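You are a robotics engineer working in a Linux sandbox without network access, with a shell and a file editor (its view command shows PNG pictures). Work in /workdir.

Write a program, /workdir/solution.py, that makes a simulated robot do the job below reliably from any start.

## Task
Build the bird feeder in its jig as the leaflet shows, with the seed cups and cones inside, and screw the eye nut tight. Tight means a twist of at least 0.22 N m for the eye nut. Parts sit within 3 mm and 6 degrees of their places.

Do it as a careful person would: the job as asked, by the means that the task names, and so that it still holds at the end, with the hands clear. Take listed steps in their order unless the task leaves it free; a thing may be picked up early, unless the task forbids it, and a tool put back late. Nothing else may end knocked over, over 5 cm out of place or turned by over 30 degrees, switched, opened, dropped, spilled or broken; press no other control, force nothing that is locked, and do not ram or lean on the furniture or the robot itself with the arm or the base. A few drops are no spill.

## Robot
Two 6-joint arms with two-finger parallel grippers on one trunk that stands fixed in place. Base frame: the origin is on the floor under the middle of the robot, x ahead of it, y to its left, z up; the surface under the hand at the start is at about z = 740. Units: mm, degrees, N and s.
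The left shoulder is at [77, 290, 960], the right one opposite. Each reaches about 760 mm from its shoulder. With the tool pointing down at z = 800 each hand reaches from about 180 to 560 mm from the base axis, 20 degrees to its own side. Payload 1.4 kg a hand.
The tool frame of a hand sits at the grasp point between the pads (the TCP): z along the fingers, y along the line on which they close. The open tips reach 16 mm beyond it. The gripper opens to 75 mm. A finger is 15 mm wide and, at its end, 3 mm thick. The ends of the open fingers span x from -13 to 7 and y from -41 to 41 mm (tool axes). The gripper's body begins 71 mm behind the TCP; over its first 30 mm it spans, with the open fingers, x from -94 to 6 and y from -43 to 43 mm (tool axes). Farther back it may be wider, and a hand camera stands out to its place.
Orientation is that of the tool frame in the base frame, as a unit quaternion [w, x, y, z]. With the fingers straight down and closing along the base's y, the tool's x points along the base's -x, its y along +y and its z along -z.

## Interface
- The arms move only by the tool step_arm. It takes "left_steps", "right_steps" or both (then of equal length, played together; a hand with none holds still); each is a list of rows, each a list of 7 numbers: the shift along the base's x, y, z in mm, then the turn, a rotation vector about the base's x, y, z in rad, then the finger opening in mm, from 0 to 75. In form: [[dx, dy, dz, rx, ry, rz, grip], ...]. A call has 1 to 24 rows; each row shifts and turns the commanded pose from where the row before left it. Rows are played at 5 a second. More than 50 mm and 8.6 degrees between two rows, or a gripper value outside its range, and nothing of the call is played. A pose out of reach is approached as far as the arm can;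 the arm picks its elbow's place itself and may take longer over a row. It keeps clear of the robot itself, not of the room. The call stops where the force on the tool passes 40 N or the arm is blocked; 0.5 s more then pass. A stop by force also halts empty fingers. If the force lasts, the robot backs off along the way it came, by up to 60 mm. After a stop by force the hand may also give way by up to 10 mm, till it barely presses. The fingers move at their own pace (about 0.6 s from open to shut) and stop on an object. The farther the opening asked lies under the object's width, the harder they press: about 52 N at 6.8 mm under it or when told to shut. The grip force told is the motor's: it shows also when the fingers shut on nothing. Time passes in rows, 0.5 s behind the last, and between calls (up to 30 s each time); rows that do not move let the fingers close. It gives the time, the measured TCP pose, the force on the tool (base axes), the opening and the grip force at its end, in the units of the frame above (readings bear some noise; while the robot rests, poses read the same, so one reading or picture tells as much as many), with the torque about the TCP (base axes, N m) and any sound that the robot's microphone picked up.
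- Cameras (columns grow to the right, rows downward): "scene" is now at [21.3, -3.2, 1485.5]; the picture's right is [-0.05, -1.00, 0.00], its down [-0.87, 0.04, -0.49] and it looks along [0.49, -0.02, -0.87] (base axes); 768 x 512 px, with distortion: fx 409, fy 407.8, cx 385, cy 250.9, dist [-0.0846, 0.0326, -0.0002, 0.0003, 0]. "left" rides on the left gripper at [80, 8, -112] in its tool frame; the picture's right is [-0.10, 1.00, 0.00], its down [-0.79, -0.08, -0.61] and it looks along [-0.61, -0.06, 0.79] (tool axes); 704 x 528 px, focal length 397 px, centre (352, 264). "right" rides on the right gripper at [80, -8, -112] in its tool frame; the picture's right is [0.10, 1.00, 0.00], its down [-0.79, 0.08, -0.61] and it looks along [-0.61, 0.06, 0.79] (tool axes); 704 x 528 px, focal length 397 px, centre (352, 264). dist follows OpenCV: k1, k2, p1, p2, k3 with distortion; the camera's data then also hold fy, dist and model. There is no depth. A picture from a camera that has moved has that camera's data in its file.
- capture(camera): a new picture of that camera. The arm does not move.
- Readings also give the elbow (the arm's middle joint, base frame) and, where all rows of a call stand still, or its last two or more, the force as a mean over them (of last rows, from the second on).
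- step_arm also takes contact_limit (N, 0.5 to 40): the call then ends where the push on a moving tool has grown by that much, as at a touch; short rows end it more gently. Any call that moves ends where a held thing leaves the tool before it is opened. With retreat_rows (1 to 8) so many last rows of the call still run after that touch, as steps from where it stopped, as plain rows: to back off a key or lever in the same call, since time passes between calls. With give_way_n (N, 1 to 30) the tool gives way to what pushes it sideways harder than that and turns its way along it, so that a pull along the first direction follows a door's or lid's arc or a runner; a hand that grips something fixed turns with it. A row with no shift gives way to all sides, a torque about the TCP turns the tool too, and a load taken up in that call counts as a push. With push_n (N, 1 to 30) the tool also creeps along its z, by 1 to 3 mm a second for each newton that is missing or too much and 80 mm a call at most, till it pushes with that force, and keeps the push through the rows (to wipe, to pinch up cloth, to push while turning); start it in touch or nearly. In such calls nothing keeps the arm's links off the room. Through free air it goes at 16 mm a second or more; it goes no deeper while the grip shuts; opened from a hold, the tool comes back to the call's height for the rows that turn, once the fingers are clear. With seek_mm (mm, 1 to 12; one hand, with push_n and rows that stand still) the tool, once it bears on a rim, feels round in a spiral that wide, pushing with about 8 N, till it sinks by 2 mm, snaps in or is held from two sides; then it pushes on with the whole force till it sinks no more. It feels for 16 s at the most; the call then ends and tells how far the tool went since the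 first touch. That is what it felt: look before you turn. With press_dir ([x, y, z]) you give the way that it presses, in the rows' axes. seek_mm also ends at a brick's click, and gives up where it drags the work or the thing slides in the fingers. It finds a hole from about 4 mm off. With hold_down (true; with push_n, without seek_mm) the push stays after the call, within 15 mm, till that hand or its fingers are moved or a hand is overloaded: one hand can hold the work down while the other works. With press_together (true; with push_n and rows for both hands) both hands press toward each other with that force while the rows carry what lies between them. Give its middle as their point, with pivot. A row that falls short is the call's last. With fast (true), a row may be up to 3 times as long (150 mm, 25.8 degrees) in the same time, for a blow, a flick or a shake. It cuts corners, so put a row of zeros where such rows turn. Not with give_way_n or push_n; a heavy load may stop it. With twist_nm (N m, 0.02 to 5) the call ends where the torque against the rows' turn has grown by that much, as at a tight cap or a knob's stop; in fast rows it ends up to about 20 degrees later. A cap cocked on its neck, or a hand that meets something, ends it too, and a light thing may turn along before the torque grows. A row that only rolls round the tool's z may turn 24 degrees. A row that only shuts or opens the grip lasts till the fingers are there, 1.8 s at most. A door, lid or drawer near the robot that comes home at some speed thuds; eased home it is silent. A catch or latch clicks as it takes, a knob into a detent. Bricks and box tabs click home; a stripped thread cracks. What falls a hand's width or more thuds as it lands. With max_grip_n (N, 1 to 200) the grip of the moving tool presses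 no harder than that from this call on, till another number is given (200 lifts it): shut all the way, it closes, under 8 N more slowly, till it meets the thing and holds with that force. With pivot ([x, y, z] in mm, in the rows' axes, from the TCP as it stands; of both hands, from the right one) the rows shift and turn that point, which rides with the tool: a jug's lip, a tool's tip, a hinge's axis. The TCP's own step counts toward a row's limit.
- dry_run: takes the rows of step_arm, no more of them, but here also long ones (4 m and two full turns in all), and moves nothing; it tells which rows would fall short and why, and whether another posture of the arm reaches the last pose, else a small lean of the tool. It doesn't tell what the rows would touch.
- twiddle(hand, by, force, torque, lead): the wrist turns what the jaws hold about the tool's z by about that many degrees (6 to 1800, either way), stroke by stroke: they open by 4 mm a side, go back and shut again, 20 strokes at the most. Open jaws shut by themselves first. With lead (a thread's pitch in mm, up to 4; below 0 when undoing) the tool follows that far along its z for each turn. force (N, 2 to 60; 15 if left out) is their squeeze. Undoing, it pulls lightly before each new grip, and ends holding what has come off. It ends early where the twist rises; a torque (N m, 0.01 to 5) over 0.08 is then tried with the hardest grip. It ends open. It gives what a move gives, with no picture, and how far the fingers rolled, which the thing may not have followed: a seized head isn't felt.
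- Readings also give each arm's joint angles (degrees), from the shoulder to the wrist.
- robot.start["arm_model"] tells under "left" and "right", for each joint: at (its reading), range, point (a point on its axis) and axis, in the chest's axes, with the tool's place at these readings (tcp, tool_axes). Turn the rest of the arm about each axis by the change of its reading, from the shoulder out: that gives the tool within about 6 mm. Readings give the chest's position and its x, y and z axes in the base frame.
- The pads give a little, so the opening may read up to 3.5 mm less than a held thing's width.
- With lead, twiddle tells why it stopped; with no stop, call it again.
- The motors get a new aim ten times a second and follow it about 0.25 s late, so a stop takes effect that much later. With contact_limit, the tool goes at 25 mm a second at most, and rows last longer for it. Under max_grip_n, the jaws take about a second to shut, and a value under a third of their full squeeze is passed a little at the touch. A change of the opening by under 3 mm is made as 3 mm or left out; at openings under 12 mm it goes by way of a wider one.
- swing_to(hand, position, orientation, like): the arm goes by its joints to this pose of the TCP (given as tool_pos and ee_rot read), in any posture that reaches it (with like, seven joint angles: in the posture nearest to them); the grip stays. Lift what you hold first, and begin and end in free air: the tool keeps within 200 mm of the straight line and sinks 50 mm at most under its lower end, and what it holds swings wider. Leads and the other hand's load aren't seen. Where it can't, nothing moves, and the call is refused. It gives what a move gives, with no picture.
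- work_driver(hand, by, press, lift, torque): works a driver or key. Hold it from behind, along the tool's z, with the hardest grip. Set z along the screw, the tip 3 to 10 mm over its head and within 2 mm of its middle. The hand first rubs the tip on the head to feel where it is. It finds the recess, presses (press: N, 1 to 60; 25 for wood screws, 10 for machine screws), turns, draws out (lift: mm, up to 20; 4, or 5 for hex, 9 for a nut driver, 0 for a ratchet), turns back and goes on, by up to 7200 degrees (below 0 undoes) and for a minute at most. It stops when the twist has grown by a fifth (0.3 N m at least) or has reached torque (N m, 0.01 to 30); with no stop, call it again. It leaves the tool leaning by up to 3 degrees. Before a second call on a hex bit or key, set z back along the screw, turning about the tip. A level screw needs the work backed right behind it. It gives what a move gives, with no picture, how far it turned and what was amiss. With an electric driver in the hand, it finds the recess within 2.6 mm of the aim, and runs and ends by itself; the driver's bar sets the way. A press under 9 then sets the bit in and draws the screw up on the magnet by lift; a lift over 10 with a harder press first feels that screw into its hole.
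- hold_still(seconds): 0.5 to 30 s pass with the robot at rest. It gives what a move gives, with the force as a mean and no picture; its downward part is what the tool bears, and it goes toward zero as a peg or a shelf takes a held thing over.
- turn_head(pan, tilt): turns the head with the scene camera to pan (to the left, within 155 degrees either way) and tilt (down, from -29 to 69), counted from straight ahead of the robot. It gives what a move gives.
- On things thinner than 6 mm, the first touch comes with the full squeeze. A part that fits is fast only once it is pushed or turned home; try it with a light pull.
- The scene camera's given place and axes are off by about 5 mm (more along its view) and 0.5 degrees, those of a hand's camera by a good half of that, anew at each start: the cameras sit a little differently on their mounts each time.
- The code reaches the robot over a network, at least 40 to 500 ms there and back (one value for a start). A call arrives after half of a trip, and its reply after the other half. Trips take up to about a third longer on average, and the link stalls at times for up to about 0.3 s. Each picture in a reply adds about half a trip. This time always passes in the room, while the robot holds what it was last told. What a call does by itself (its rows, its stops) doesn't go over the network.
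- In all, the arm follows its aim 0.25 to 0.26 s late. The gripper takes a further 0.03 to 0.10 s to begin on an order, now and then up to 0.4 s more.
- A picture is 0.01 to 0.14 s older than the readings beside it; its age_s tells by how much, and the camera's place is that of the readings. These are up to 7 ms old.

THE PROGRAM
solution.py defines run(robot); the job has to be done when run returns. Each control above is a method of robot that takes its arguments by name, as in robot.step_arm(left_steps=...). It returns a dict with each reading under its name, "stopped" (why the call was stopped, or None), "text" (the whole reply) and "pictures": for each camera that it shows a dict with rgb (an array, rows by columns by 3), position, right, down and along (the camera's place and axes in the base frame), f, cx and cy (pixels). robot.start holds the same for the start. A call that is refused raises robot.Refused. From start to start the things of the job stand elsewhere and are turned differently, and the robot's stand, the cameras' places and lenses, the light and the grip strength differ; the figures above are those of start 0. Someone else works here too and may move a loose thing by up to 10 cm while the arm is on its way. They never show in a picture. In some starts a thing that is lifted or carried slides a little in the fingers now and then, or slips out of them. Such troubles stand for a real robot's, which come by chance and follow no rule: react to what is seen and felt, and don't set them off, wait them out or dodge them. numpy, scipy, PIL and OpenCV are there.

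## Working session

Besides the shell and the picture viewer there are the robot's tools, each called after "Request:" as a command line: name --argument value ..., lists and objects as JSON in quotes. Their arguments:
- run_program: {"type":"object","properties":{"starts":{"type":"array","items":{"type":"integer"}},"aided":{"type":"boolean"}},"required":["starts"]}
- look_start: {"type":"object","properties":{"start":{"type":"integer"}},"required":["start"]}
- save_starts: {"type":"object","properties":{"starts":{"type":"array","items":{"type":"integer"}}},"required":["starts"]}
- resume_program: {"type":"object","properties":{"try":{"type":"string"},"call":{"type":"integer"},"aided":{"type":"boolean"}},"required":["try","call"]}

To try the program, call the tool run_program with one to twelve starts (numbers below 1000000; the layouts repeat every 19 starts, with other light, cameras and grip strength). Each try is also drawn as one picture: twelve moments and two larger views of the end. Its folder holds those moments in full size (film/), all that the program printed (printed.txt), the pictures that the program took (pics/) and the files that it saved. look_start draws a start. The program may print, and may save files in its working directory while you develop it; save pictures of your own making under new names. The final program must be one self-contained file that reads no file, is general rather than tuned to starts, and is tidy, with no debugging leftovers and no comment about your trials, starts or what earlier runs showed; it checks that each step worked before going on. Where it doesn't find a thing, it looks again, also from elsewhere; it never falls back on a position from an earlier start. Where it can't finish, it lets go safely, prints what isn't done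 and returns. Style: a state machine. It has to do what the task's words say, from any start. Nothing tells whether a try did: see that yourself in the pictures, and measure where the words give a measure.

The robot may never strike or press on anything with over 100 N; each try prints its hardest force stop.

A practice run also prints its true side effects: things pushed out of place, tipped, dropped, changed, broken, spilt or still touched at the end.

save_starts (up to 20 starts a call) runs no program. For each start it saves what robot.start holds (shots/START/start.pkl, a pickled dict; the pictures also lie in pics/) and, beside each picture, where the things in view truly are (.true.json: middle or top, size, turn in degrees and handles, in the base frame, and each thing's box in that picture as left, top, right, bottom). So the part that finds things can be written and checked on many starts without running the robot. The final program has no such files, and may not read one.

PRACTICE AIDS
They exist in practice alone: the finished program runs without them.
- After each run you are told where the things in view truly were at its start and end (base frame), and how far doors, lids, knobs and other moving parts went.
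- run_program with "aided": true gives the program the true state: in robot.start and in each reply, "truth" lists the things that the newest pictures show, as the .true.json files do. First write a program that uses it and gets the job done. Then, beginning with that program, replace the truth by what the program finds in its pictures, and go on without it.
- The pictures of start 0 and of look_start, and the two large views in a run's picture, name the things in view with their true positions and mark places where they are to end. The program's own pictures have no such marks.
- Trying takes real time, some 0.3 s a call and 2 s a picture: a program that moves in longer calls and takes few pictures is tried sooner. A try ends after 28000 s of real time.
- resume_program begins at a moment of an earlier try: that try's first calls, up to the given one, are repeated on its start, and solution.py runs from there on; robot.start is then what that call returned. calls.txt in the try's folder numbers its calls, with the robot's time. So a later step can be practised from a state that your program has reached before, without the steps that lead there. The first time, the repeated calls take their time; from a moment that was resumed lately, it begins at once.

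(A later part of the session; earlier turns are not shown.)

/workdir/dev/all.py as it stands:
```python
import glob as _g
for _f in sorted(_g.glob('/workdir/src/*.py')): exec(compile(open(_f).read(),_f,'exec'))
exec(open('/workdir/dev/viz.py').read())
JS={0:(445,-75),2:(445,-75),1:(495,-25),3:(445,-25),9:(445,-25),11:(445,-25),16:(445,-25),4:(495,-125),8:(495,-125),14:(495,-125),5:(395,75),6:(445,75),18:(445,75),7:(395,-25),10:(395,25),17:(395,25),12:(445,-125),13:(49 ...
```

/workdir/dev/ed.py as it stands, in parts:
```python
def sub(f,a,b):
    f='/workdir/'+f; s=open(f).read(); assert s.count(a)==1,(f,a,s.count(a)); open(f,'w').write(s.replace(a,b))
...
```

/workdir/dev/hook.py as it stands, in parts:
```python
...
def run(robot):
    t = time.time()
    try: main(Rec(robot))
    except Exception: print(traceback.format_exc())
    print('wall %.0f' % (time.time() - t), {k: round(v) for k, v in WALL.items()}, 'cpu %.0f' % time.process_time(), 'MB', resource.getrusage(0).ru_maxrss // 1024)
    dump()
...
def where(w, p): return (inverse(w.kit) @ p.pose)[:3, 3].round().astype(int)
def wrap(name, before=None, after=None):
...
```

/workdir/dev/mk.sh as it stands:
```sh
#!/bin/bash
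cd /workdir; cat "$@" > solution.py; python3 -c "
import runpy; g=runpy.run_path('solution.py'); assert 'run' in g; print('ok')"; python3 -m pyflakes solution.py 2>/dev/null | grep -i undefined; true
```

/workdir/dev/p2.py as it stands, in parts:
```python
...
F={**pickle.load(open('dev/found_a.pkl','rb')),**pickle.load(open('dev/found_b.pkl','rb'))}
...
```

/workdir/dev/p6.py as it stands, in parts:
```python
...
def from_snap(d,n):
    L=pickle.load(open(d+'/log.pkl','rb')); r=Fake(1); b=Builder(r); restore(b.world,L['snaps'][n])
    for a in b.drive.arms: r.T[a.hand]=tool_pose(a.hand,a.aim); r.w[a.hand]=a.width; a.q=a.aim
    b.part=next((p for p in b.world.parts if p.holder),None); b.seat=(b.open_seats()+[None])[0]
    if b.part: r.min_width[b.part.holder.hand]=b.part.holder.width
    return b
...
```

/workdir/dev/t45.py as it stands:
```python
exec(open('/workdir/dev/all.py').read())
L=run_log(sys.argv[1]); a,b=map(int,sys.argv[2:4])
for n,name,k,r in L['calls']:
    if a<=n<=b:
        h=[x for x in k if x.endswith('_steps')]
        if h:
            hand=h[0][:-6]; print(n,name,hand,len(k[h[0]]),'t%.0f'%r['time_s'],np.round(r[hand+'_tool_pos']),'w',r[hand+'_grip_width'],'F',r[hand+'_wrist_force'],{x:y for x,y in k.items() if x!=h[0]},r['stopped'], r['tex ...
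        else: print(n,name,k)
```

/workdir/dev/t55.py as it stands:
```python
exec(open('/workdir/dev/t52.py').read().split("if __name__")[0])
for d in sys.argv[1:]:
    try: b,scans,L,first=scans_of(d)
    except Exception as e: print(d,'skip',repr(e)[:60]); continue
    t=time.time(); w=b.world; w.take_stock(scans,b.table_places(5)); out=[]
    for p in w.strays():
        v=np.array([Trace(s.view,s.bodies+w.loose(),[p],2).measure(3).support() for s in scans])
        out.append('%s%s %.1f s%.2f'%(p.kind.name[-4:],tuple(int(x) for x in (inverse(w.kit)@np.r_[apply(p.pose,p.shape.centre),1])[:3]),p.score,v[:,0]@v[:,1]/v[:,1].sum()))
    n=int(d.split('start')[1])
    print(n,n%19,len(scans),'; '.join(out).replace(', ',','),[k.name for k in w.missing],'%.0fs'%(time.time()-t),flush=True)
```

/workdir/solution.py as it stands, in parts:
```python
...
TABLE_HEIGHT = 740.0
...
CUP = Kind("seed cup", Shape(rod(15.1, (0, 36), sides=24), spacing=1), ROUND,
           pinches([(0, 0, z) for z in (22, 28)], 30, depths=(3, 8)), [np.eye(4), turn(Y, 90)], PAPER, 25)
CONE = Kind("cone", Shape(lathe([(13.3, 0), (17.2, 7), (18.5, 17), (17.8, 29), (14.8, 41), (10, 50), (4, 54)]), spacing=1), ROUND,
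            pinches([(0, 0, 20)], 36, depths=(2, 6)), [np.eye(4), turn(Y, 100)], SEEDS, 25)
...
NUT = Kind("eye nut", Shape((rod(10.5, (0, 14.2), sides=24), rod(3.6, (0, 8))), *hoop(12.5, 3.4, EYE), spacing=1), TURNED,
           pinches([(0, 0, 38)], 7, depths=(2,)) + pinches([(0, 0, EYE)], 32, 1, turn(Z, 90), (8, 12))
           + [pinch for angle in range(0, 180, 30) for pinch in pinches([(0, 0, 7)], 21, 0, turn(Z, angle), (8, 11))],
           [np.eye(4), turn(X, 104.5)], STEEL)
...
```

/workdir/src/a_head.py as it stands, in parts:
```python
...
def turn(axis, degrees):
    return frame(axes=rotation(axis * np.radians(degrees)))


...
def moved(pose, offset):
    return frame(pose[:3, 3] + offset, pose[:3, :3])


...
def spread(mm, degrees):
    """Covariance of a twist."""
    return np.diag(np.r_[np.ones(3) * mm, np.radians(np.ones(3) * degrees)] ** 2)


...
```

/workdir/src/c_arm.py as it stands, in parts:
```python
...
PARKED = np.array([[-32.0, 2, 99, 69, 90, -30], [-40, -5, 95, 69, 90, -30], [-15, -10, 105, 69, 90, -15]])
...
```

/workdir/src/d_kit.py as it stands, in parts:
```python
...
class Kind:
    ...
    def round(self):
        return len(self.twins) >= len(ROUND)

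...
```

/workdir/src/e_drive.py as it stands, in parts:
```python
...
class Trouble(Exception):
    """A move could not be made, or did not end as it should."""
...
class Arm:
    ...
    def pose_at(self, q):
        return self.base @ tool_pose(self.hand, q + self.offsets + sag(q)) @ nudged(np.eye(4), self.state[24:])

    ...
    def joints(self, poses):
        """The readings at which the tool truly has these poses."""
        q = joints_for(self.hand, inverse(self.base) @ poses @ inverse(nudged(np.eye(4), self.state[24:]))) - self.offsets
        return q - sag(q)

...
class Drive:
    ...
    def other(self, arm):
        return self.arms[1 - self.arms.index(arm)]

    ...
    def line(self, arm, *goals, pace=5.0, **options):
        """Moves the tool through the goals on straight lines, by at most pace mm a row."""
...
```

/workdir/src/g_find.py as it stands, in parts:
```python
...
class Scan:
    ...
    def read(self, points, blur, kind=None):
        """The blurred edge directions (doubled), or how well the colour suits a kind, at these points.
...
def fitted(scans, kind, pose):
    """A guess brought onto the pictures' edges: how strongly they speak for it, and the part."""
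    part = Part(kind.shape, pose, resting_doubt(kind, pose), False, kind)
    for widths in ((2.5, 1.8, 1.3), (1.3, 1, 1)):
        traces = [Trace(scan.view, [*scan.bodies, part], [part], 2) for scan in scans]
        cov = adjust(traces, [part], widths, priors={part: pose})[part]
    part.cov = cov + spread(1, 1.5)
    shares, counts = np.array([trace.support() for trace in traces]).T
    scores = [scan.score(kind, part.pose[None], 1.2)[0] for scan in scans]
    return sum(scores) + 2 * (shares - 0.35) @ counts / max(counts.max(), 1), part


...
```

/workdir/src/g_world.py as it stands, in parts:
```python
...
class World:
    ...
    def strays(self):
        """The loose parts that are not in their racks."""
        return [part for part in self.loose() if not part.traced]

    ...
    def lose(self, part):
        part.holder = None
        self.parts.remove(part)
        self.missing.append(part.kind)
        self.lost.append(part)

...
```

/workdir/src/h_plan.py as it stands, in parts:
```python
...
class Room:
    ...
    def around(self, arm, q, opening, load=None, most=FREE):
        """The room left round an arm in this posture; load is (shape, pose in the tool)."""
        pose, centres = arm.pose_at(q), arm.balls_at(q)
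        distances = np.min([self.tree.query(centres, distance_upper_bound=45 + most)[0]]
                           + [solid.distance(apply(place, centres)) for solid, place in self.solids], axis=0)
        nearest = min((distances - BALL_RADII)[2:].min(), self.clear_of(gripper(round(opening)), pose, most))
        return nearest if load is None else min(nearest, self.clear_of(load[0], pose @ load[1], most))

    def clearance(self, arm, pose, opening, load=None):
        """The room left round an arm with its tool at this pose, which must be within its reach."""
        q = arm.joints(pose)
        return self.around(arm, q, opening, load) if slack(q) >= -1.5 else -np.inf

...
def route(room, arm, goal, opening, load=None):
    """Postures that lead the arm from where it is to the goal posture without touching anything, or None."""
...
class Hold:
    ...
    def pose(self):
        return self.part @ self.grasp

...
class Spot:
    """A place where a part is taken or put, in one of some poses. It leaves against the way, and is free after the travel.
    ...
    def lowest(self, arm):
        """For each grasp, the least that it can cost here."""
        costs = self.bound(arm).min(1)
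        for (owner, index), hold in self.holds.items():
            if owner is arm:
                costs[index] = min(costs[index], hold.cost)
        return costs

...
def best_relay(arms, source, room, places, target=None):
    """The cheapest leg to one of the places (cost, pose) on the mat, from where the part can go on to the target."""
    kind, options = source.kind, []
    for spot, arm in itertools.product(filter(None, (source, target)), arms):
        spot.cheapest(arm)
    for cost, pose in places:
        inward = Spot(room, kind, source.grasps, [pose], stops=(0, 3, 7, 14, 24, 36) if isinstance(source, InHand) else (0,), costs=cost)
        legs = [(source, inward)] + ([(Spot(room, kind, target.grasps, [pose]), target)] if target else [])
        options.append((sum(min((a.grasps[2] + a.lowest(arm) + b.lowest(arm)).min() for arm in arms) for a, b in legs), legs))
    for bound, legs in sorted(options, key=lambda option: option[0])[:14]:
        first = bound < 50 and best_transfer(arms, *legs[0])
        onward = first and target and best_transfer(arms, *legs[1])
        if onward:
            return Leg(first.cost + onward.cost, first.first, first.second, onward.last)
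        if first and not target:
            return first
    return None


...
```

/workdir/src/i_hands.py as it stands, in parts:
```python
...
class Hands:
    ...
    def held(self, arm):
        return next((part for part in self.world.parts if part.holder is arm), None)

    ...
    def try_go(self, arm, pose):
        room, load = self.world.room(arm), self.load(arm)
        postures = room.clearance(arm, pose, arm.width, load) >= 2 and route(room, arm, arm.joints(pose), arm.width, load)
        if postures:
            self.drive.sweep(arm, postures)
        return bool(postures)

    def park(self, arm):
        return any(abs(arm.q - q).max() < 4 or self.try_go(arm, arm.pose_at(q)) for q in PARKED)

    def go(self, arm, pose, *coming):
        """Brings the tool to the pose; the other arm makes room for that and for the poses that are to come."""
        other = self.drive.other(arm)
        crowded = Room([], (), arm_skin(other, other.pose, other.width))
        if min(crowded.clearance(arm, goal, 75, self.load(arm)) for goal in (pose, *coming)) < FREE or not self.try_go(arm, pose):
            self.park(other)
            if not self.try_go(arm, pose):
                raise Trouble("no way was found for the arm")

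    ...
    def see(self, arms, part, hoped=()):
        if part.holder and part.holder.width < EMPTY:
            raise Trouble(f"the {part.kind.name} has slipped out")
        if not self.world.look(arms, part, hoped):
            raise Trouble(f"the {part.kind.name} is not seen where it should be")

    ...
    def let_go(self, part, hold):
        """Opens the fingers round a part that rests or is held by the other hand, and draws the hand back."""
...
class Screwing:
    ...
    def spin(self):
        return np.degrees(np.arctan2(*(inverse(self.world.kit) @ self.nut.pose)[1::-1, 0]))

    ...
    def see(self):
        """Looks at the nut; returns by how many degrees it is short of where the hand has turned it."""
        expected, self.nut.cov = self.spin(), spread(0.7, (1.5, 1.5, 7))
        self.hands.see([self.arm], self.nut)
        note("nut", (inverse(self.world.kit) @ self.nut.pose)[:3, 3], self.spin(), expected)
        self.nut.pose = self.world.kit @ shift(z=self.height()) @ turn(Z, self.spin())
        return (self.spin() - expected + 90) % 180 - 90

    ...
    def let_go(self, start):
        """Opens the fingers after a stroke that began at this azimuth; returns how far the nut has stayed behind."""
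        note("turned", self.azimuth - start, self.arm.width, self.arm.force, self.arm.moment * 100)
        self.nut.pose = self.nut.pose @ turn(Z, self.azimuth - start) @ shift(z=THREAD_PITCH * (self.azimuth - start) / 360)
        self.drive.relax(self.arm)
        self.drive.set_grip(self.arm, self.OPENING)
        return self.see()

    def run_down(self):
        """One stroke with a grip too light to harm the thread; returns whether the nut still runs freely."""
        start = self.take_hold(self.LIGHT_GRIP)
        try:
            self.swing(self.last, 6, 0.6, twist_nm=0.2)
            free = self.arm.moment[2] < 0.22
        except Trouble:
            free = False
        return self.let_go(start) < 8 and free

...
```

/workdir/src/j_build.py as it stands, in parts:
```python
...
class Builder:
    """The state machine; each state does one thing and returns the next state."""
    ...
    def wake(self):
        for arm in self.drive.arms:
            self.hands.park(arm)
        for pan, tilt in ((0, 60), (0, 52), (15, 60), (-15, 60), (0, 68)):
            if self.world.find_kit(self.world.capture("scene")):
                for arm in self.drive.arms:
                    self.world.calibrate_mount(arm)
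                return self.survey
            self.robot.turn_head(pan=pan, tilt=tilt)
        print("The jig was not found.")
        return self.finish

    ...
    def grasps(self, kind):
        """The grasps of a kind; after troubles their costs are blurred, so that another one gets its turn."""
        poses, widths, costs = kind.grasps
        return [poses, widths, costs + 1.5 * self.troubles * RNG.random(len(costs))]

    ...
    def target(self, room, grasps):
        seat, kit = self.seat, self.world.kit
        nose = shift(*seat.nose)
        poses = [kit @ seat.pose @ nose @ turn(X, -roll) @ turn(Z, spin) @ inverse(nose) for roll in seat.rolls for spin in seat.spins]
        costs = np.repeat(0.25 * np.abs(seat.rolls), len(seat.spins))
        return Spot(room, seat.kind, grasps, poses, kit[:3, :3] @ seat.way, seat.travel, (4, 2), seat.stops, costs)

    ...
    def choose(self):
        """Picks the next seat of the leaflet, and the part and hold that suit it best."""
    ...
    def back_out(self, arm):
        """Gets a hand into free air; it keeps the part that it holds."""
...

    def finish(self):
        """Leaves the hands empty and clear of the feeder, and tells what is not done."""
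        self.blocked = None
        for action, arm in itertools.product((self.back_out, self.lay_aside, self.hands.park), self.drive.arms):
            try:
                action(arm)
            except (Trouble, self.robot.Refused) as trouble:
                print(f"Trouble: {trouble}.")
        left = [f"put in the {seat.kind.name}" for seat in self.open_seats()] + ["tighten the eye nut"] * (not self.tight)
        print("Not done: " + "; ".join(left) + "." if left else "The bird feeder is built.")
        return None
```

```bash
cd /workdir && grep -n "==\|--\|Trouble\|Put in\|DEV" runs/025_start116/printed.txt | cut -c1-190 | head -90
```

```text
7:   == take perch [-128  142  -17] for 0 call 26 cost 5.3 right g [ 7.5  0.  13.3] z [ 0.3  0.  -0.9] [ 0.3  0.  -0.9] stop 0 sl 42  3s
12:   -- fit perch [-129  142   14] for 0 call 35 cost 1.7 right g [ 8.1  0.2 12.9] z [ 0.3 -0.  -0.9] [ 0.3 -0.  -0.9] stop 0 sl 40  0s
23:Put in: perch.
24:   == take perch [-128  184  -17] for 1 call 54 cost 9.0 right g [11.3  0.  12.3] z [ 0.5  0.  -0.9] [ 0.5  0.  -0.9] stop 0 sl 38  2s
29:   -- fit perch [-130  184   46] for 1 call 64 cost 2.5 right g [12.9  0.3 13.2] z [ 0.5  0.  -0.9] [ 0.5 -0.  -0.9] stop 0 sl 36  0s
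40:Put in: perch.
41:   == take perch [-128  226  -17] for 2 call 83 cost 4.5 left g [26.1 -0.  13.8] z [ 0.2  0.  -1. ] [ 0.2  0.  -1. ] stop 0 sl 25  2s
46:   -- fit perch [-127  225   18] for 2 call 93 cost 0.8 left g [-24.2   0.1  14.5] z [ 0.2 -0.  -1. ] [ 0.2 -0.  -1. ] stop 0 sl 26  0s
57:Put in: perch.
58:   == take perch [-128  268  -17] for 3 call 113 cost 3.9 left g [26.1 -0.  13.8] z [ 0.2  0.  -1. ] [ 0.2  0.  -1. ] stop 0 sl 42  1s
63:   -- fit perch [-128  267   16] for 3 call 124 cost 0.2 left g [-24.6  -0.   13.5] z [ 0.2 -0.  -1. ] [ 0.2 -0.  -1. ] stop 0 sl 42  0s
74:Put in: perch.
75:   == take seed cup [-90 467 -23] for 4 call 143 cost 16.1 left g [-8.   0.  22.9] z [ 0.  0. -1.] [-0. -0. -1.] stop 0 sl 25 RELAY 18s
80:   -- set_down seed cup [-88 469   7] for 4 call 152 cost 14.5 left g [-9.  -0.2 22.5] z [-0. -0. -1.] [-0. -0. -1.] stop 0 sl 24 RELAY 10s
84:   == take seed cup [-145  358  -15] for 4 call 164 cost 10.0 left g [-7.4  0.  31.2] z [ 0.  -0.5 -0.8] [-0.2 -0.8 -0.5] stop 0 sl 24  0s
89:   -- set_down seed cup [-144  367    5] for 4 call 177 cost 7.2 left g [-10.9   0.3  25.7] z [ 0.  -0.5 -0.9] [-0.  -0.7 -0.7] stop 0 sl 39 RELAY 22s
93:   == take seed cup [-152    4  -28] for 4 call 189 cost 3.4 right g [ 0.5  0.  36. ] z [-0.1  0.1 -1. ] [-0.   0.2 -1. ] stop 0 sl 22  5s
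98:   -- fit seed cup [-152    3    2] for 4 call 200 cost 3.4 right g [-0.9 -1.  35.5] z [-0.1  0.1 -1. ] [-0.1  0.2 -1. ] stop 0 sl 15  0s
116:Trouble: the seed cup is not quite in its seat.
124:   == take seed cup [ 33  -1 -12] for 4 call 246 cost 10.0 right g [-0.5  0.  36. ] z [ 0.   0.2 -1. ] [-0.   0.2 -1. ] stop 0 sl 22  3s
129:   -- fit seed cup [ 27 -19 123] for 4 call 257 cost 3.8 right g [ 1.7  0.8 34.9] z [ 0.   0.2 -1. ] [-0.1  0.2 -1. ] stop 0 sl 22  0s
148:Trouble: the seed cup is not quite in its seat.
154:   == take seed cup [ 32  -1 -12] for 4 call 300 cost 9.5 right g [-0.5  0.  36. ] z [-0.1  0.1 -1. ] [-0.   0.2 -1. ] stop 0 sl 22  1s
159:   -- set_down seed cup [48 -6 83] for 4 call 312 cost 2.4 right g [ 0.9  0.5 38.7] z [ 0.1  0.3 -1. ] [ 0.   0.2 -1. ] stop 0 sl 43  0s
163:   == take seed cup [-162 -342  -28] for 4 call 323 cost 6.7 right g [-0.5  0.  36. ] z [ 0.   0.2 -1. ] [-0.   0.2 -1. ] stop 0 sl 22  1s
168:   -- fit seed cup [-161 -344    1] for 4 call 332 cost 4.0 right g [ 0.5  0.2 35.6] z [ 0.   0.2 -1. ] [-0.   0.2 -1. ] stop 0 sl 22  0s
182:Put in: seed cup.
183:   == take seed cup [-169  450  -38] for 5 call 356 cost 4.9 left g [-1.9  0.  35.8] z [-0.3  0.2 -0.9] [ 0.3  0.2 -0.9] stop 0 sl 19  3s
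188:   -- fit seed cup [-166  451   -6] for 5 call 367 cost 5.7 left g [ 2.1 -0.5 34.3] z [-0.3  0.2 -0.9] [ 0.3  0.2 -0.9] stop 0 sl 19  0s
200:Put in: seed cup.
201:   == take cone [-160 -104  -30] for 6 call 385 cost 1.8 right g [-2.3  0.  25.7] z [ 0.1 -0.1 -1. ] [ 0.1 -0.2 -1. ] stop 0 sl 29  2s
206:   -- fit cone [-160 -108    2] for 6 call 397 cost 0.9 right g [ 1.2  0.9 25.9] z [ 0.1 -0.1 -1. ] [ 0.1 -0.1 -1. ] stop 0 sl 30  0s
217:Put in: cone.
218:   == take cone [-182   83  -29] for 7 call 417 cost 1.7 right g [-1.3  0.  26. ] z [ 0. -0. -1.] [-0.  0. -1.] stop 0 sl 16  1s
219:Trouble: no way was found for the arm.
225:   == take cone [-182   83  -29] for 7 call 431 cost 3.1 left g [ 2.1  0.  22. ] z [ 0. -0. -1.] [-0. -0. -1.] stop 0 sl 17  1s
230:   -- fit cone [-181   80   -2] for 7 call 441 cost 2.3 left g [ 2.4  2.3 22.7] z [-0.  0. -1.] [ 0.  0. -1.] stop 0 sl 17  0s
241:Put in: cone.
242:   == take gable [  40 -150  -14] for 8 call 461 cost 1.4 right g [26.3  0.  79.1] z [ 0.3  0.  -0.9] [ 0.3  0.  -0.9] stop 0 sl 32  1s
247:   -- fit gable [  41 -150   27] for 8 call 472 cost 0.6 right g [-25.5  -0.   80.6] z [ 0.3 -0.  -0.9] [ 0.3 -0.  -0.9] stop 0 sl 31  0s
264:Put in: gable.
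265:   == take gable [  40 -200  -14] for 9 call 501 cost 0.8 right g [ 2.3  0.  71.1] z [ 0.3  0.  -0.9] [ 0.3  0.  -0.9] stop 0 sl 47  0s
270:   -- fit gable [  43 -200   27] for 9 call 510 cost 0.5 right g [-3.3 -0.1 69.7] z [ 0.3  0.  -0.9] [ 0.3  0.  -0.9] stop 0 sl 47  0s
287:Put in: gable.
288:   == take side rail [  40 -255   -7] for 10 call 538 cost 3.4 right g [18.3  0.   9.2] z [ 0.3  0.  -0.9] [-0.   0.3 -0.9] stop 0 sl 24  3s
293:   -- fit side rail [  44 -255   28] for 10 call 547 cost 2.1 right g [-19.8  -0.2   9.3] z [ 0.4 -0.  -0.9] [-0.   0.3 -0.9] stop 0 sl 23  0s
309:Put in: side rail.
310:   == take side rail [  40 -305   -7] for 11 call 573 cost 2.5 right g [17.3  0.   9.7] z [ 0.2  0.  -1. ] [-0.   0.2 -1. ] stop 0 sl 40  2s
315:   -- fit side rail [  41 -305   26] for 11 call 582 cost 1.4 right g [-17.7  -0.    8.3] z [ 0.2  0.  -1. ] [ 0.   0.2 -1. ] stop 0 sl 41  0s
331:Put in: side rail.
332:   == take ridge beam [  41 -358   -8] for 12 call 608 cost 3.4 right g [-2.2  0.   1.8] z [ 0.5 -0.  -0.9] [-0.   0.5 -0.9] stop 0 sl 30  1s
337:   -- fit ridge beam [  38 -359   25] for 12 call 617 cost 2.2 right g [-0.8 -0.1  0.7] z [ 0.5 -0.  -0.9] [ 0.   0.5 -0.9] stop 0 sl 30  0s
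339:   -- fit ridge beam [  1   6 186] for 12 call 620 cost 2.3 right g [4.1 0.2 1.8] z [ 0.   0.5 -0.9] [ 0.   0.5 -0.9] stop 0 sl 30  0s
365:Put in: ridge beam.
366:   == take roof slat [ 40 142 -18] for 13 call 656 cost 5.3 left g [  2.2   0.  -12.8] z [ 0.2  0.  -1. ] [ 0.4 -0.2 -0.9] stop 0.0 sl 40  2s
371:   -- fit roof slat [ 41 143  73] for 13 call 668 cost 0.6 left g [-3.3  0.  11.7] z [ 0.2  0.  -1. ] [ 0.4 -0.2 -0.9] stop 0.0 sl 40  0s
382:Put in: roof slat.
383:   == take roof slat [ 40 202 -18] for 14 call 689 cost 10.3 right g [10.7 -0.   9.5] z [ 0.8  0.  -0.6] [-0.1  0.8 -0.6] stop 0.0 sl 10  0s
388:   -- fit roof slat [ 42 202  14] for 14 call 701 cost 6.2 right g [-9.5 -0.1 11.1] z [ 0.8  0.  -0.6] [-0.1  0.8 -0.6] stop 0.0 sl 10  0s
405:Put in: roof slat.
406:   == take roof slat [ 40 262 -18] for 15 call 731 cost 17.3 left g [30.7 -0.   9.5] z [ 0.8  0.  -0.6] [-0.1 -0.8 -0.6] stop 6.0 sl 26  1s
411:   -- fit roof slat [ 43 262  13] for 15 call 740 cost 13.5 left g [-30.8   0.    9.5] z [ 0.8  0.  -0.6] [-0.1 -0.8 -0.6] stop 6.0 sl 26  0s
424:Put in: roof slat.
425:   == take roof slat [ 40 322 -18] for 16 call 765 cost 12.0 left g [ 40.1   0.  -14.1] z [ 0.2  0.  -1. ] [ 0.2 -0.2 -1. ] stop 4.6 sl 24  4s
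430:   -- fit roof slat [ 43 321  13] for 16 call 774 cost 9.7 left g [-41.3   0.   13.6] z [ 0.2  0.  -1. ] [ 0.2 -0.2 -1. ] stop 4.6 sl 25  0s
449:Put in: roof slat.
450:   == take ridge board [ 40 437 -28] for 17 call 810 cost 7.8 left g [-7.8  0.  15.1] z [ 0.5 -0.5 -0.7] [ 0.  -0.6 -0.8] stop 8 sl 34  2s
455:   -- fit ridge board [ 41 438   5] for 17 call 819 cost 4.9 left g [-7.2  0.  15.5] z [ 0.5 -0.5 -0.7] [ 0.  -0.6 -0.8] stop 8 sl 34  0s
466:Put in: ridge board.
467:   == take spacer [ -55 -406  -25] for 18 call 837 cost 9.2 right g [-2.4 -0.  12.8] z [ 0.   0.2 -1. ] [-0.   0.2 -1. ] stop 6 sl 5  4s
472:   -- fit spacer [ -55 -406    9] for 18 call 847 cost 4.6 right g [-1.9  0.1 12.2] z [ 0.   0.2 -1. ] [-0.   0.2 -1. ] stop 6 sl 5  0s
482:Put in: spacer.
483:   == take eye nut [  34 -425  -27] for 19 call 866 cost 21.7 right g [ 0.   6.8 -1.6] z [ 0.5 -0.2 -0.8] [-0.  -0.6 -0.8] stop 0 sl 21 RELAY 5s
485:   == take eye nut [  33 -424  -24] for 19 call 872 cost 26.3 right g [ 0.  11.2 24.5] z [ 0.1 -0.  -1. ] [-0.  -0.1 -1. ] stop 0 sl 37 RELAY 8s
490:   -- set_down eye nut [  30 -423    5] for 19 call 881 cost 14.6 right g [-0.2 11.7 24.1] z [ 0.1 -0.  -1. ] [ 0.1  0.1 -1. ] stop 0 sl 41 RELAY 7s
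494:   == take eye nut [-164 -384  -17] for 19 call 892 cost 8.2 right g [ 0.  11.   6.7] z [-0.2 -0.2 -1. ] [ 1.  0. -0.] stop 0 sl 7  0s
499:   -- fit eye nut [-162 -384   15] for 19 call 901 cost 5.4 right g [-0.1 11.2  5.5] z [-0.2 -0.2 -1. ] [1. 0. 0.] stop 0 sl 7  0s
509:Put in: eye nut.
661:Trouble: the eye nut binds before it is down.
682:Trouble: the eye nut binds before it is down.
701:Trouble: the eye nut binds before it is down.
723:Trouble: the eye nut binds before it is down.
744:Trouble: the eye nut binds before it is down.
825:Trouble: the eye nut binds before it is down.
845:Trouble: the eye nut binds before it is down.
865:Trouble: the eye nut binds before it is down.
884:Trouble: the eye nut binds before it is down.
```

```bash
cd /workdir && cat > dev/t56.py <<'E'
exec(open('/workdir/dev/p6.py').read())
b=from_snap('runs/025_start116',417); w=b.world
print([ (p.kind.name,where(w,p)) for p in w.strays()])
print([a.q.round() for a in b.drive.arms],[a.width for a in b.drive.arms])
for rep in range(4):
    b.seat=None; s=b.choose(); h=b.leg.first; arm=h.arm
    room=w.room(arm); other=b.drive.other(arm)
    print(s.__name__,arm.hand,'clear',room.clearance(arm,h.empty_out,arm.width), room.around(arm,arm.q,arm.width), 'goal',arm.joints(h.empty_out).round(), route(room,arm,arm.joints(h.empty_out),arm.width) is not None)
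    print([room.clearance(other,other.pose_at(q),other.width) for q in PARKED], w.room(other).around(other,other.q,other.width))
print(PARKED)
E
OMP_NUM_THREADS=1 python3 dev/t56.py; python3 dev/t45.py runs/025_start116 405 432 | cut -c1-170
```

```text
[('ridge board', array([ 40, 437, -28])), ('ridge beam', array([  41, -358,   -8])), ('spacer', array([ -55, -406,  -25])), ('cone', array([-182,   83,  -29])), ('eye nut', array([  34, -425,  -27]))]
[array([ 74.,  55.,  73.,  26., 149., -40.]), array([ 24.,  38.,  73.,  70., 101.,  83.])] [15.3, 15.7]
   == take cone [-182   83  -29] for 7 call 417 cost 1.7 right g [-1.3  0.  26. ] z [ 0. -0. -1.] [-0.  0. -1.] stop 0 sl 16  1s
take right clear -9.527168 14.0 goal [49. 33. 98. 52. 90. 72.] False
[np.float64(14.0), np.float64(14.0), np.float64(14.0)] 14.0
   == take cone [-182   83  -29] for 7 call 417 cost 1.7 right g [-1.3  0.  26. ] z [ 0. -0. -1.] [-0.  0. -1.] stop 0 sl 16  1s
take right clear -9.527168 14.0 goal [49. 33. 98. 52. 90. 72.] True
[np.float64(14.0), np.float64(14.0), np.float64(14.0)] 14.0
   == take cone [-182   83  -29] for 7 call 417 cost 1.7 right g [-1.3  0.  26. ] z [ 0. -0. -1.] [-0.  0. -1.] stop 0 sl 16  1s
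take right clear -9.527168 14.0 goal [49. 33. 98. 52. 90. 72.] True
[np.float64(14.0), np.float64(14.0), np.float64(14.0)] 14.0
   == take cone [-182   83  -29] for 7 call 417 cost 1.7 right g [-1.3  0.  26. ] z [ 0. -0. -1.] [-0.  0. -1.] stop 0 sl 16  1s
take right clear -9.527168 14.0 goal [49. 33. 98. 52. 90. 72.] False
[np.float64(14.0), np.float64(14.0), np.float64(14.0)] 14.0
[[-32.   2.  99.  69.  90. -30.]
 [-40.  -5.  95.  69.  90. -30.]
 [-15. -10. 105.  69.  90. -15.]]
405 capture {'camera': 'left'}
406 step_arm right 12 t1033 [ 442. -122.  821.] w 34.5 F [-1.3, -0.4, 1.1] {} None 
407 step_arm right 18 t1038 [ 442. -124.  813.] w 34.5 F [1.4, 0.7, -1.3] {} None 
408 capture {'camera': 'right'}
409 capture {'camera': 'left'}
410 step_arm right 18 t1043 [ 443. -124.  801.] w 34.6 F [1.6, 0.7, 5.2] {} None 
411 step_arm right 12 t1047 [ 443. -125.  801.] w 34.5 F [-1.0, -0.3, 3.0] {} None 
412 step_arm right 2 t1048 [ 443. -124.  802.] w 34.5 F [-2.4, -1.7, 1.6] {} None 
413 step_arm right 1 t1049 [ 442. -126.  801.] w 43.5 F [1.5, 1.6, 0.0] {} None 
414 step_arm right 13 t1053 [ 441. -119.  883.] w 43.5 F [-0.4, -0.7, -0.2] {} None 
415 capture {'camera': 'right'}
416 capture {'camera': 'left'}
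417 step_arm right 1 t1057 [ 441. -118.  885.] w 15.7 F [0.1, -0.1, -0.1] {} None 
418 step_arm left 1 t1066 [ 346. -133.  868.] w 15.3 F [-0.2, 0.9, 0.0] {} None 
419 step_arm right 1 t1067 [ 441. -118.  886.] w 15.7 F [1.0, -0.1, -0.7] {} None 
420 step_arm left 24 t1077 [ 316.  344. 1024.] w 15.3 F [1.6, 0.6, 0.8] {} None 
421 step_arm left 4 t1079 [ 295.  376. 1014.] w 15.3 F [-0.4, 0.7, -1.0] {} None 
422 step_arm right 15 t1083 [ 293. -474.  993.] w 15.7 F [0.7, -1.1, 1.3] {} None 
423 capture {'camera': 'scene'}
424 step_arm left 9 t1086 [276. 206. 980.] w 15.3 F [-0.4, 0.0, 0.0] {} None 
425 capture {'camera': 'left'}
426 step_arm left 7 t1089 [384. 206. 979.] w 15.3 F [-0.9, 1.2, -0.4] {} None 
427 capture {'camera': 'left'}
428 step_arm right 8 t1092 [ 277. -352.  980.] w 15.7 F [1.8, -0.7, 1.0] {} None 
429 capture {'camera': 'right'}
430 step_arm right 7 t1095 [ 385. -352.  979.] w 15.7 F [-1.4, -0.1, -0.9] {} None 
431 capture {'camera': 'right'}
432 step_arm left 20 t1101 [260.  13. 837.] w 15.3 F [-0.1, 0.4, -0.1] {} None 
```

```bash
cd /workdir && cat dev/ed.py && head -30 src/a_head.py && cat > /tmp/e.py <<'E'
exec(open('/workdir/dev/ed.py').read())
sub('g_find', '''    return sum(scores) + 2 * (shares - 0.35) @ counts / max(counts.max(), 1), part
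''','''    score = sum(scores) + 2 * (shares - 0.35) @ counts / max(counts.max(), 1)
    return min(score, score * np.interp(shares @ counts / max(counts.sum(), 1), (0.25, 0.52), (0.1, 1))), part
''')
sub('i_hands','''    def go(self, arm, pose, *coming):''','''    def park_both(self):
        return [self.park(arm) for arm in self.drive.arms * 2]

    def go(self, arm, pose, *coming):''')
sub('i_hands','''            self.park(other)
            if not self.try_go(arm, pose):
                raise Trouble("no way was found for the arm")''','''            if not (self.park(other) and self.try_go(arm, pose) or self.park_both() and self.try_go(arm, pose)):
                raise Trouble("no way was found for the arm")''')
sub('j_build','''        for arm in self.drive.arms:
            self.hands.park(arm)
        for pan''','''        self.hands.park_both()
        for pan''')
sub('j_build','''        for arm in self.drive.arms:
            hands.park(arm)
        view''','''        hands.park_both()
        view''')
E
python3 /tmp/e.py; grep -n "park_both" src/*.py
```

```text
def sub(f,a,b):
    f='/workdir/'+f; s=open(f).read(); assert s.count(a)==1,(f,a,s.count(a)); open(f,'w').write(s.replace(a,b))
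def cut(f,a,b,new):
    f='/workdir/'+f; s=open(f).read(); assert s.count(a)==1,(f,a,s.count(a)); i=s.index(a); j=s.index(b,i) if b else len(s); open(f,'w').write(s[:i]+new+s[j:])
"""Builds the bird feeder in its jig, step by step as the leaflet shows."""
import copy
import heapq
import itertools
from dataclasses import dataclass
from functools import cached_property, lru_cache

import cv2
import numpy as np
from scipy.sparse.csgraph import dijkstra
from scipy.spatial import ConvexHull, cKDTree
from scipy.spatial.transform import Rotation

HANDS = ("left", "right")
X, Y, Z = np.eye(3)
RNG = np.random.default_rng(1)
SPHERE = Rotation.random(120, random_state=1).apply(Z)


# ---------------------------------------------------------------- poses (4 x 4, mm)

def unit(v):
    return v / np.maximum(np.linalg.norm(v, axis=-1, keepdims=True), 1e-9)


def rotation(vector):
    return cv2.Rodrigues(np.asarray(vector, float))[0]


def rotation_vector(matrix):Traceback (most recent call last):
  File "/tmp/e.py", line 2, in <module>
    sub('g_find', '''    return sum(scores) + 2 * (shares - 0.35) @ counts / max(counts.max(), 1), part
    ~~~^^^^^^^^^^^^^^^^^^^^^^^^^^^^^^^^^^^^^^^^^^^^^^^^^^^^^^^^^^^^^^^^^^^^^^^^^^^^^^^^^^^^^^^^^^^^^^^^
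    ''','''    score = sum(scores) + 2 * (shares - 0.35) @ counts / max(counts.max(), 1)
    ^^^^^^^^^^^^^^^^^^^^^^^^^^^^^^^^^^^^^^^^^^^^^^^^^^^^^^^^^^^^^^^^^^^^^^^^^^^^^^^^^^^^
        return min(score, score * np.interp(shares @ counts / max(counts.sum(), 1), (0.25, 0.52), (0.1, 1))), part
        ^^^^^^^^^^^^^^^^^^^^^^^^^^^^^^^^^^^^^^^^^^^^^^^^^^^^^^^^^^^^^^^^^^^^^^^^^^^^^^^^^^^^^^^^^^^^^^^^^^^^^^^^^^
    ''')
    ^^^^
  File "<string>", line 2, in sub
FileNotFoundError: [Errno 2] No such file or directory: '/workdir/g_find'
```

```bash
cd /workdir && sed -n 753,756p runs/025_start116/printed.txt; sed -i "s/sub('\([a-z_]*\)'/sub('src\/\1.py'/" /tmp/e.py && cat >> /tmp/e.py <<'E'
sub('src/i_hands.py','''        """Looks at the nut; returns by how many degrees it is short of where the hand has turned it."""
        expected, self.nut.cov = self.spin(), spread(0.7, (1.5, 1.5, 7))
        self.hands.see([self.arm], self.nut)
''','''        """Looks at the nut; returns by how many degrees it is off from where the hand has turned it."""
        expected, self.nut.cov = self.spin(), spread(0.7, (1.5, 1.5, 7))
        self.hands.see([self.arm], self.nut, [self.nut.pose @ turn(Z, angle) for angle in range(30, 180, 30)])
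''')
sub('src/i_hands.py','return (self.spin() - expected + 90) % 180 - 90','return abs((self.spin() - expected + 90) % 180 - 90)')
sub('src/i_hands.py','return self.let_go(start) < 8 and free','return self.let_go(start) < 12 and free')
sub('src/h_plan.py','''        legs = [(source, inward)] + ([(Spot(room, kind, target.grasps, [pose]), target)] if target else [])
        options.append((sum(min((a.grasps[2] + a.lowest(arm) + b.lowest(arm)).min() for arm in arms) for a, b in legs), legs))
''','''        outward = Spot(room, kind, target.grasps if target else kind.grasps, [pose])
        legs = [(source, inward), (outward, target or outward)]
        options.append((sum(min((a.grasps[2] + a.lowest(arm) + b.lowest(arm)).min() for arm in arms) for a, b in legs), legs))
''')
sub('src/j_build.py','''    def finish(self):
''','''    def lower(self, arm):
        """Lowers a part that could not be laid aside till it touches, and opens the hand."""
        part = self.hands.held(arm)
        if part:
            self.hands.exits[arm] = [arm.pose]
            with contextlib.suppress(Trouble):
                self.drive.line(arm, moved(arm.pose, (TABLE_HEIGHT - arm.pose[2, 3]) * Z), contact_limit=10)
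            self.world.lose(part)
            self.back_out(arm)

    def finish(self):
''')
sub('src/j_build.py','(self.back_out, self.lay_aside, self.hands.park)','(self.back_out, self.lay_aside, self.lower, self.hands.park, self.hands.park)')
sub('src/a_head.py','import copy\n','import contextlib\nimport copy\n')
E
python3 /tmp/e.py; grep -n "park_both" src/*.py; cat dev/p2.py
```

```text
   [1285] stopped: stopped in row 19 (right hand): the torque grew by the amount asked; the commanded pose is now the measured one
   turned -92.7 7.2 [0.6 0.6 3.1] [ 13. -14.  10.]
      look r#1288 d0.7/0.1 | [-0.1  0.3  0.5 -0.2  0.1 -5.3] s0.44
   nut [ -0.1   0.3 137.2] 67.9 73.1
src/i_hands.py:34:    def park_both(self):
src/i_hands.py:42:            if not (self.park(other) and self.try_go(arm, pose) or self.park_both() and self.try_go(arm, pose)):
src/j_build.py:42:        self.hands.park_both()
src/j_build.py:64:        hands.park_both()
# offline check of the whole logic with perfect eyes: python3 dev/p2.py "[0,1]"
exec(open('/workdir/dev/all.py').read()); exec(open('/workdir/dev/fake.py').read()); exec(open('/workdir/dev/hook.py').read())
F={**pickle.load(open('dev/found_a.pkl','rb')),**pickle.load(open('dev/found_b.pkl','rb'))}
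def flook(self,arms,part=None,hoped=()):
    self.refresh()
    if part: part.cov=spread(.1,.1)
    return True
World.sort_ends=lambda *a:True
World.look=flook; Fitting.tell=lambda *a:None
_note=note
def note(*a):
    if a[0] not in ('shut','nut','turned'): _note(*a)
_grasp=Hands.grasp
def fgrasp(self,part,hold):
    self.drive.robot.min_width[hold.arm.hand]=hold.width-1
    ok=_grasp(self,part,hold)
    if ok: part.grip(hold.arm,nudged(np.eye(4),RNG.normal(0,(1.3,.2,.9,.003,.02,.003)))@part.in_hand)
    return ok
Hands.grasp=fgrasp
_let=Hands.let_go
def flet(self,part,hold):
    self.drive.robot.min_width[hold.arm.hand]=0; return _let(self,part,hold)
Hands.let_go=flet
_seated=Fitting.seated; _rd=Screwing.run_down; EMPTY=-1
Screwing.run_down=lambda s:(_rd(s),setattr(s.nut,"pose",s.nut.pose@shift(z=-4)),s.height()>NUT_HOME+1)[2]; Screwing.tighten=lambda s:True
def fseated(self):
    self.part.pose=min((self.world.kit@self.seat.pose@t for t in self.part.kind.twins),key=lambda p:gap(p,self.part.pose)[1]); return _seated(self)
Fitting.seated=fseated; World.shows=lambda *a:True
Builder.survey=lambda self:self.choose
def setup(n):
    r=Fake(n%19); b=Builder(r); w=b.world; rng=np.random.default_rng(n); w.set_kit(shift(*JS[n%19]+rng.normal(0,4,2)*(n>18),778)); w.missing=[]
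    for a in b.drive.arms:
        if n>18: a.state[:6]=rng.normal(0,(.6,.6,.7,2.2,1.8,1.8)); a.state[18:20]=rng.normal(0,6,2)
    for name,p in F[n%19+19]:
        k=KINDS[name]; w.parts.append(Part(k.shape,w.kit@p,spread(1,1),False,k))
    for a in b.drive.arms: b.hands.park(a); b.drive.set_grip(a,AJAR)
    return b
if __name__=='__main__':
  for n in eval(sys.argv[1]):
    t=time.time(); b=setup(n); print('=====',n,JS[n%19],flush=True); b.run(b.choose); print('open',len(b.open_seats()),'calls',b.robot.n,'sim %.0f'%b.robot.t,'cpu %.0f'%(time.time()-t),flush=True)
```

```bash
cd /workdir && cat > dev/x14.py <<'E'
def main(robot):
    b = Builder(robot)
    wrap('survey', snap)
    seats = Builder.open_seats
    Builder.open_seats = lambda self: [s for s in seats(self) if s.kind in (CUP, CONE, NUT)]
    Builder.reach_nut = lambda self: self.finish
    Builder.MOST_TROUBLES = 2
    b.run(b.wake)
E
cat > dev/x11.py <<'E'
def main(robot):
    b = Builder(robot)
    wrap('reach_nut', snap); wrap('run_down', snap); wrap('tighten', snap); wrap('survey', snap)
    b.run(b.wake)
E
cat > /tmp/q.py <<'E'
exec(open('/workdir/dev/p2.py').read().split("if __name__")[0])
for name,p in F[26]: print(name,p[:3,3].round(),p[2,2].round(2))
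E
OMP_NUM_THREADS=1 python3 /tmp/q.py; dev/mk.sh src/*.py dev/hook.py dev/x14.py; OMP_NUM_THREADS=1 python3 dev/t55.py runs/025_start116
```

```text
cone [-121.  -82.  -30.] 1.0
cone [-188. -391.  -30.] 1.0
eye nut [-115. -355.  -28.] 1.0
ridge beam [  19. -405.  -16.] 1.0
ridge board [-64. 474. -37.] 1.0
seed cup [-59. 397. -30.] 1.0
seed cup [  32. -225.   -2.] 0.0
spacer [-115. -257.  -24.] 1.0
ok
116 2 6 beam(40,-358,-7) 5.3 s0.86; oard(38,437,-20) 5.3 s0.75;  nut(52,-433,-30) 4.1 s0.62; acer(-54,-406,-25) 2.7 s0.85;  cup(-90,449,-22) 2.7 s0.73; cone(-160,-104,-3) 2.6 s0.62; cone(-182,82,-3) 2.4 s0.59 ['seed cup'] 10s
```

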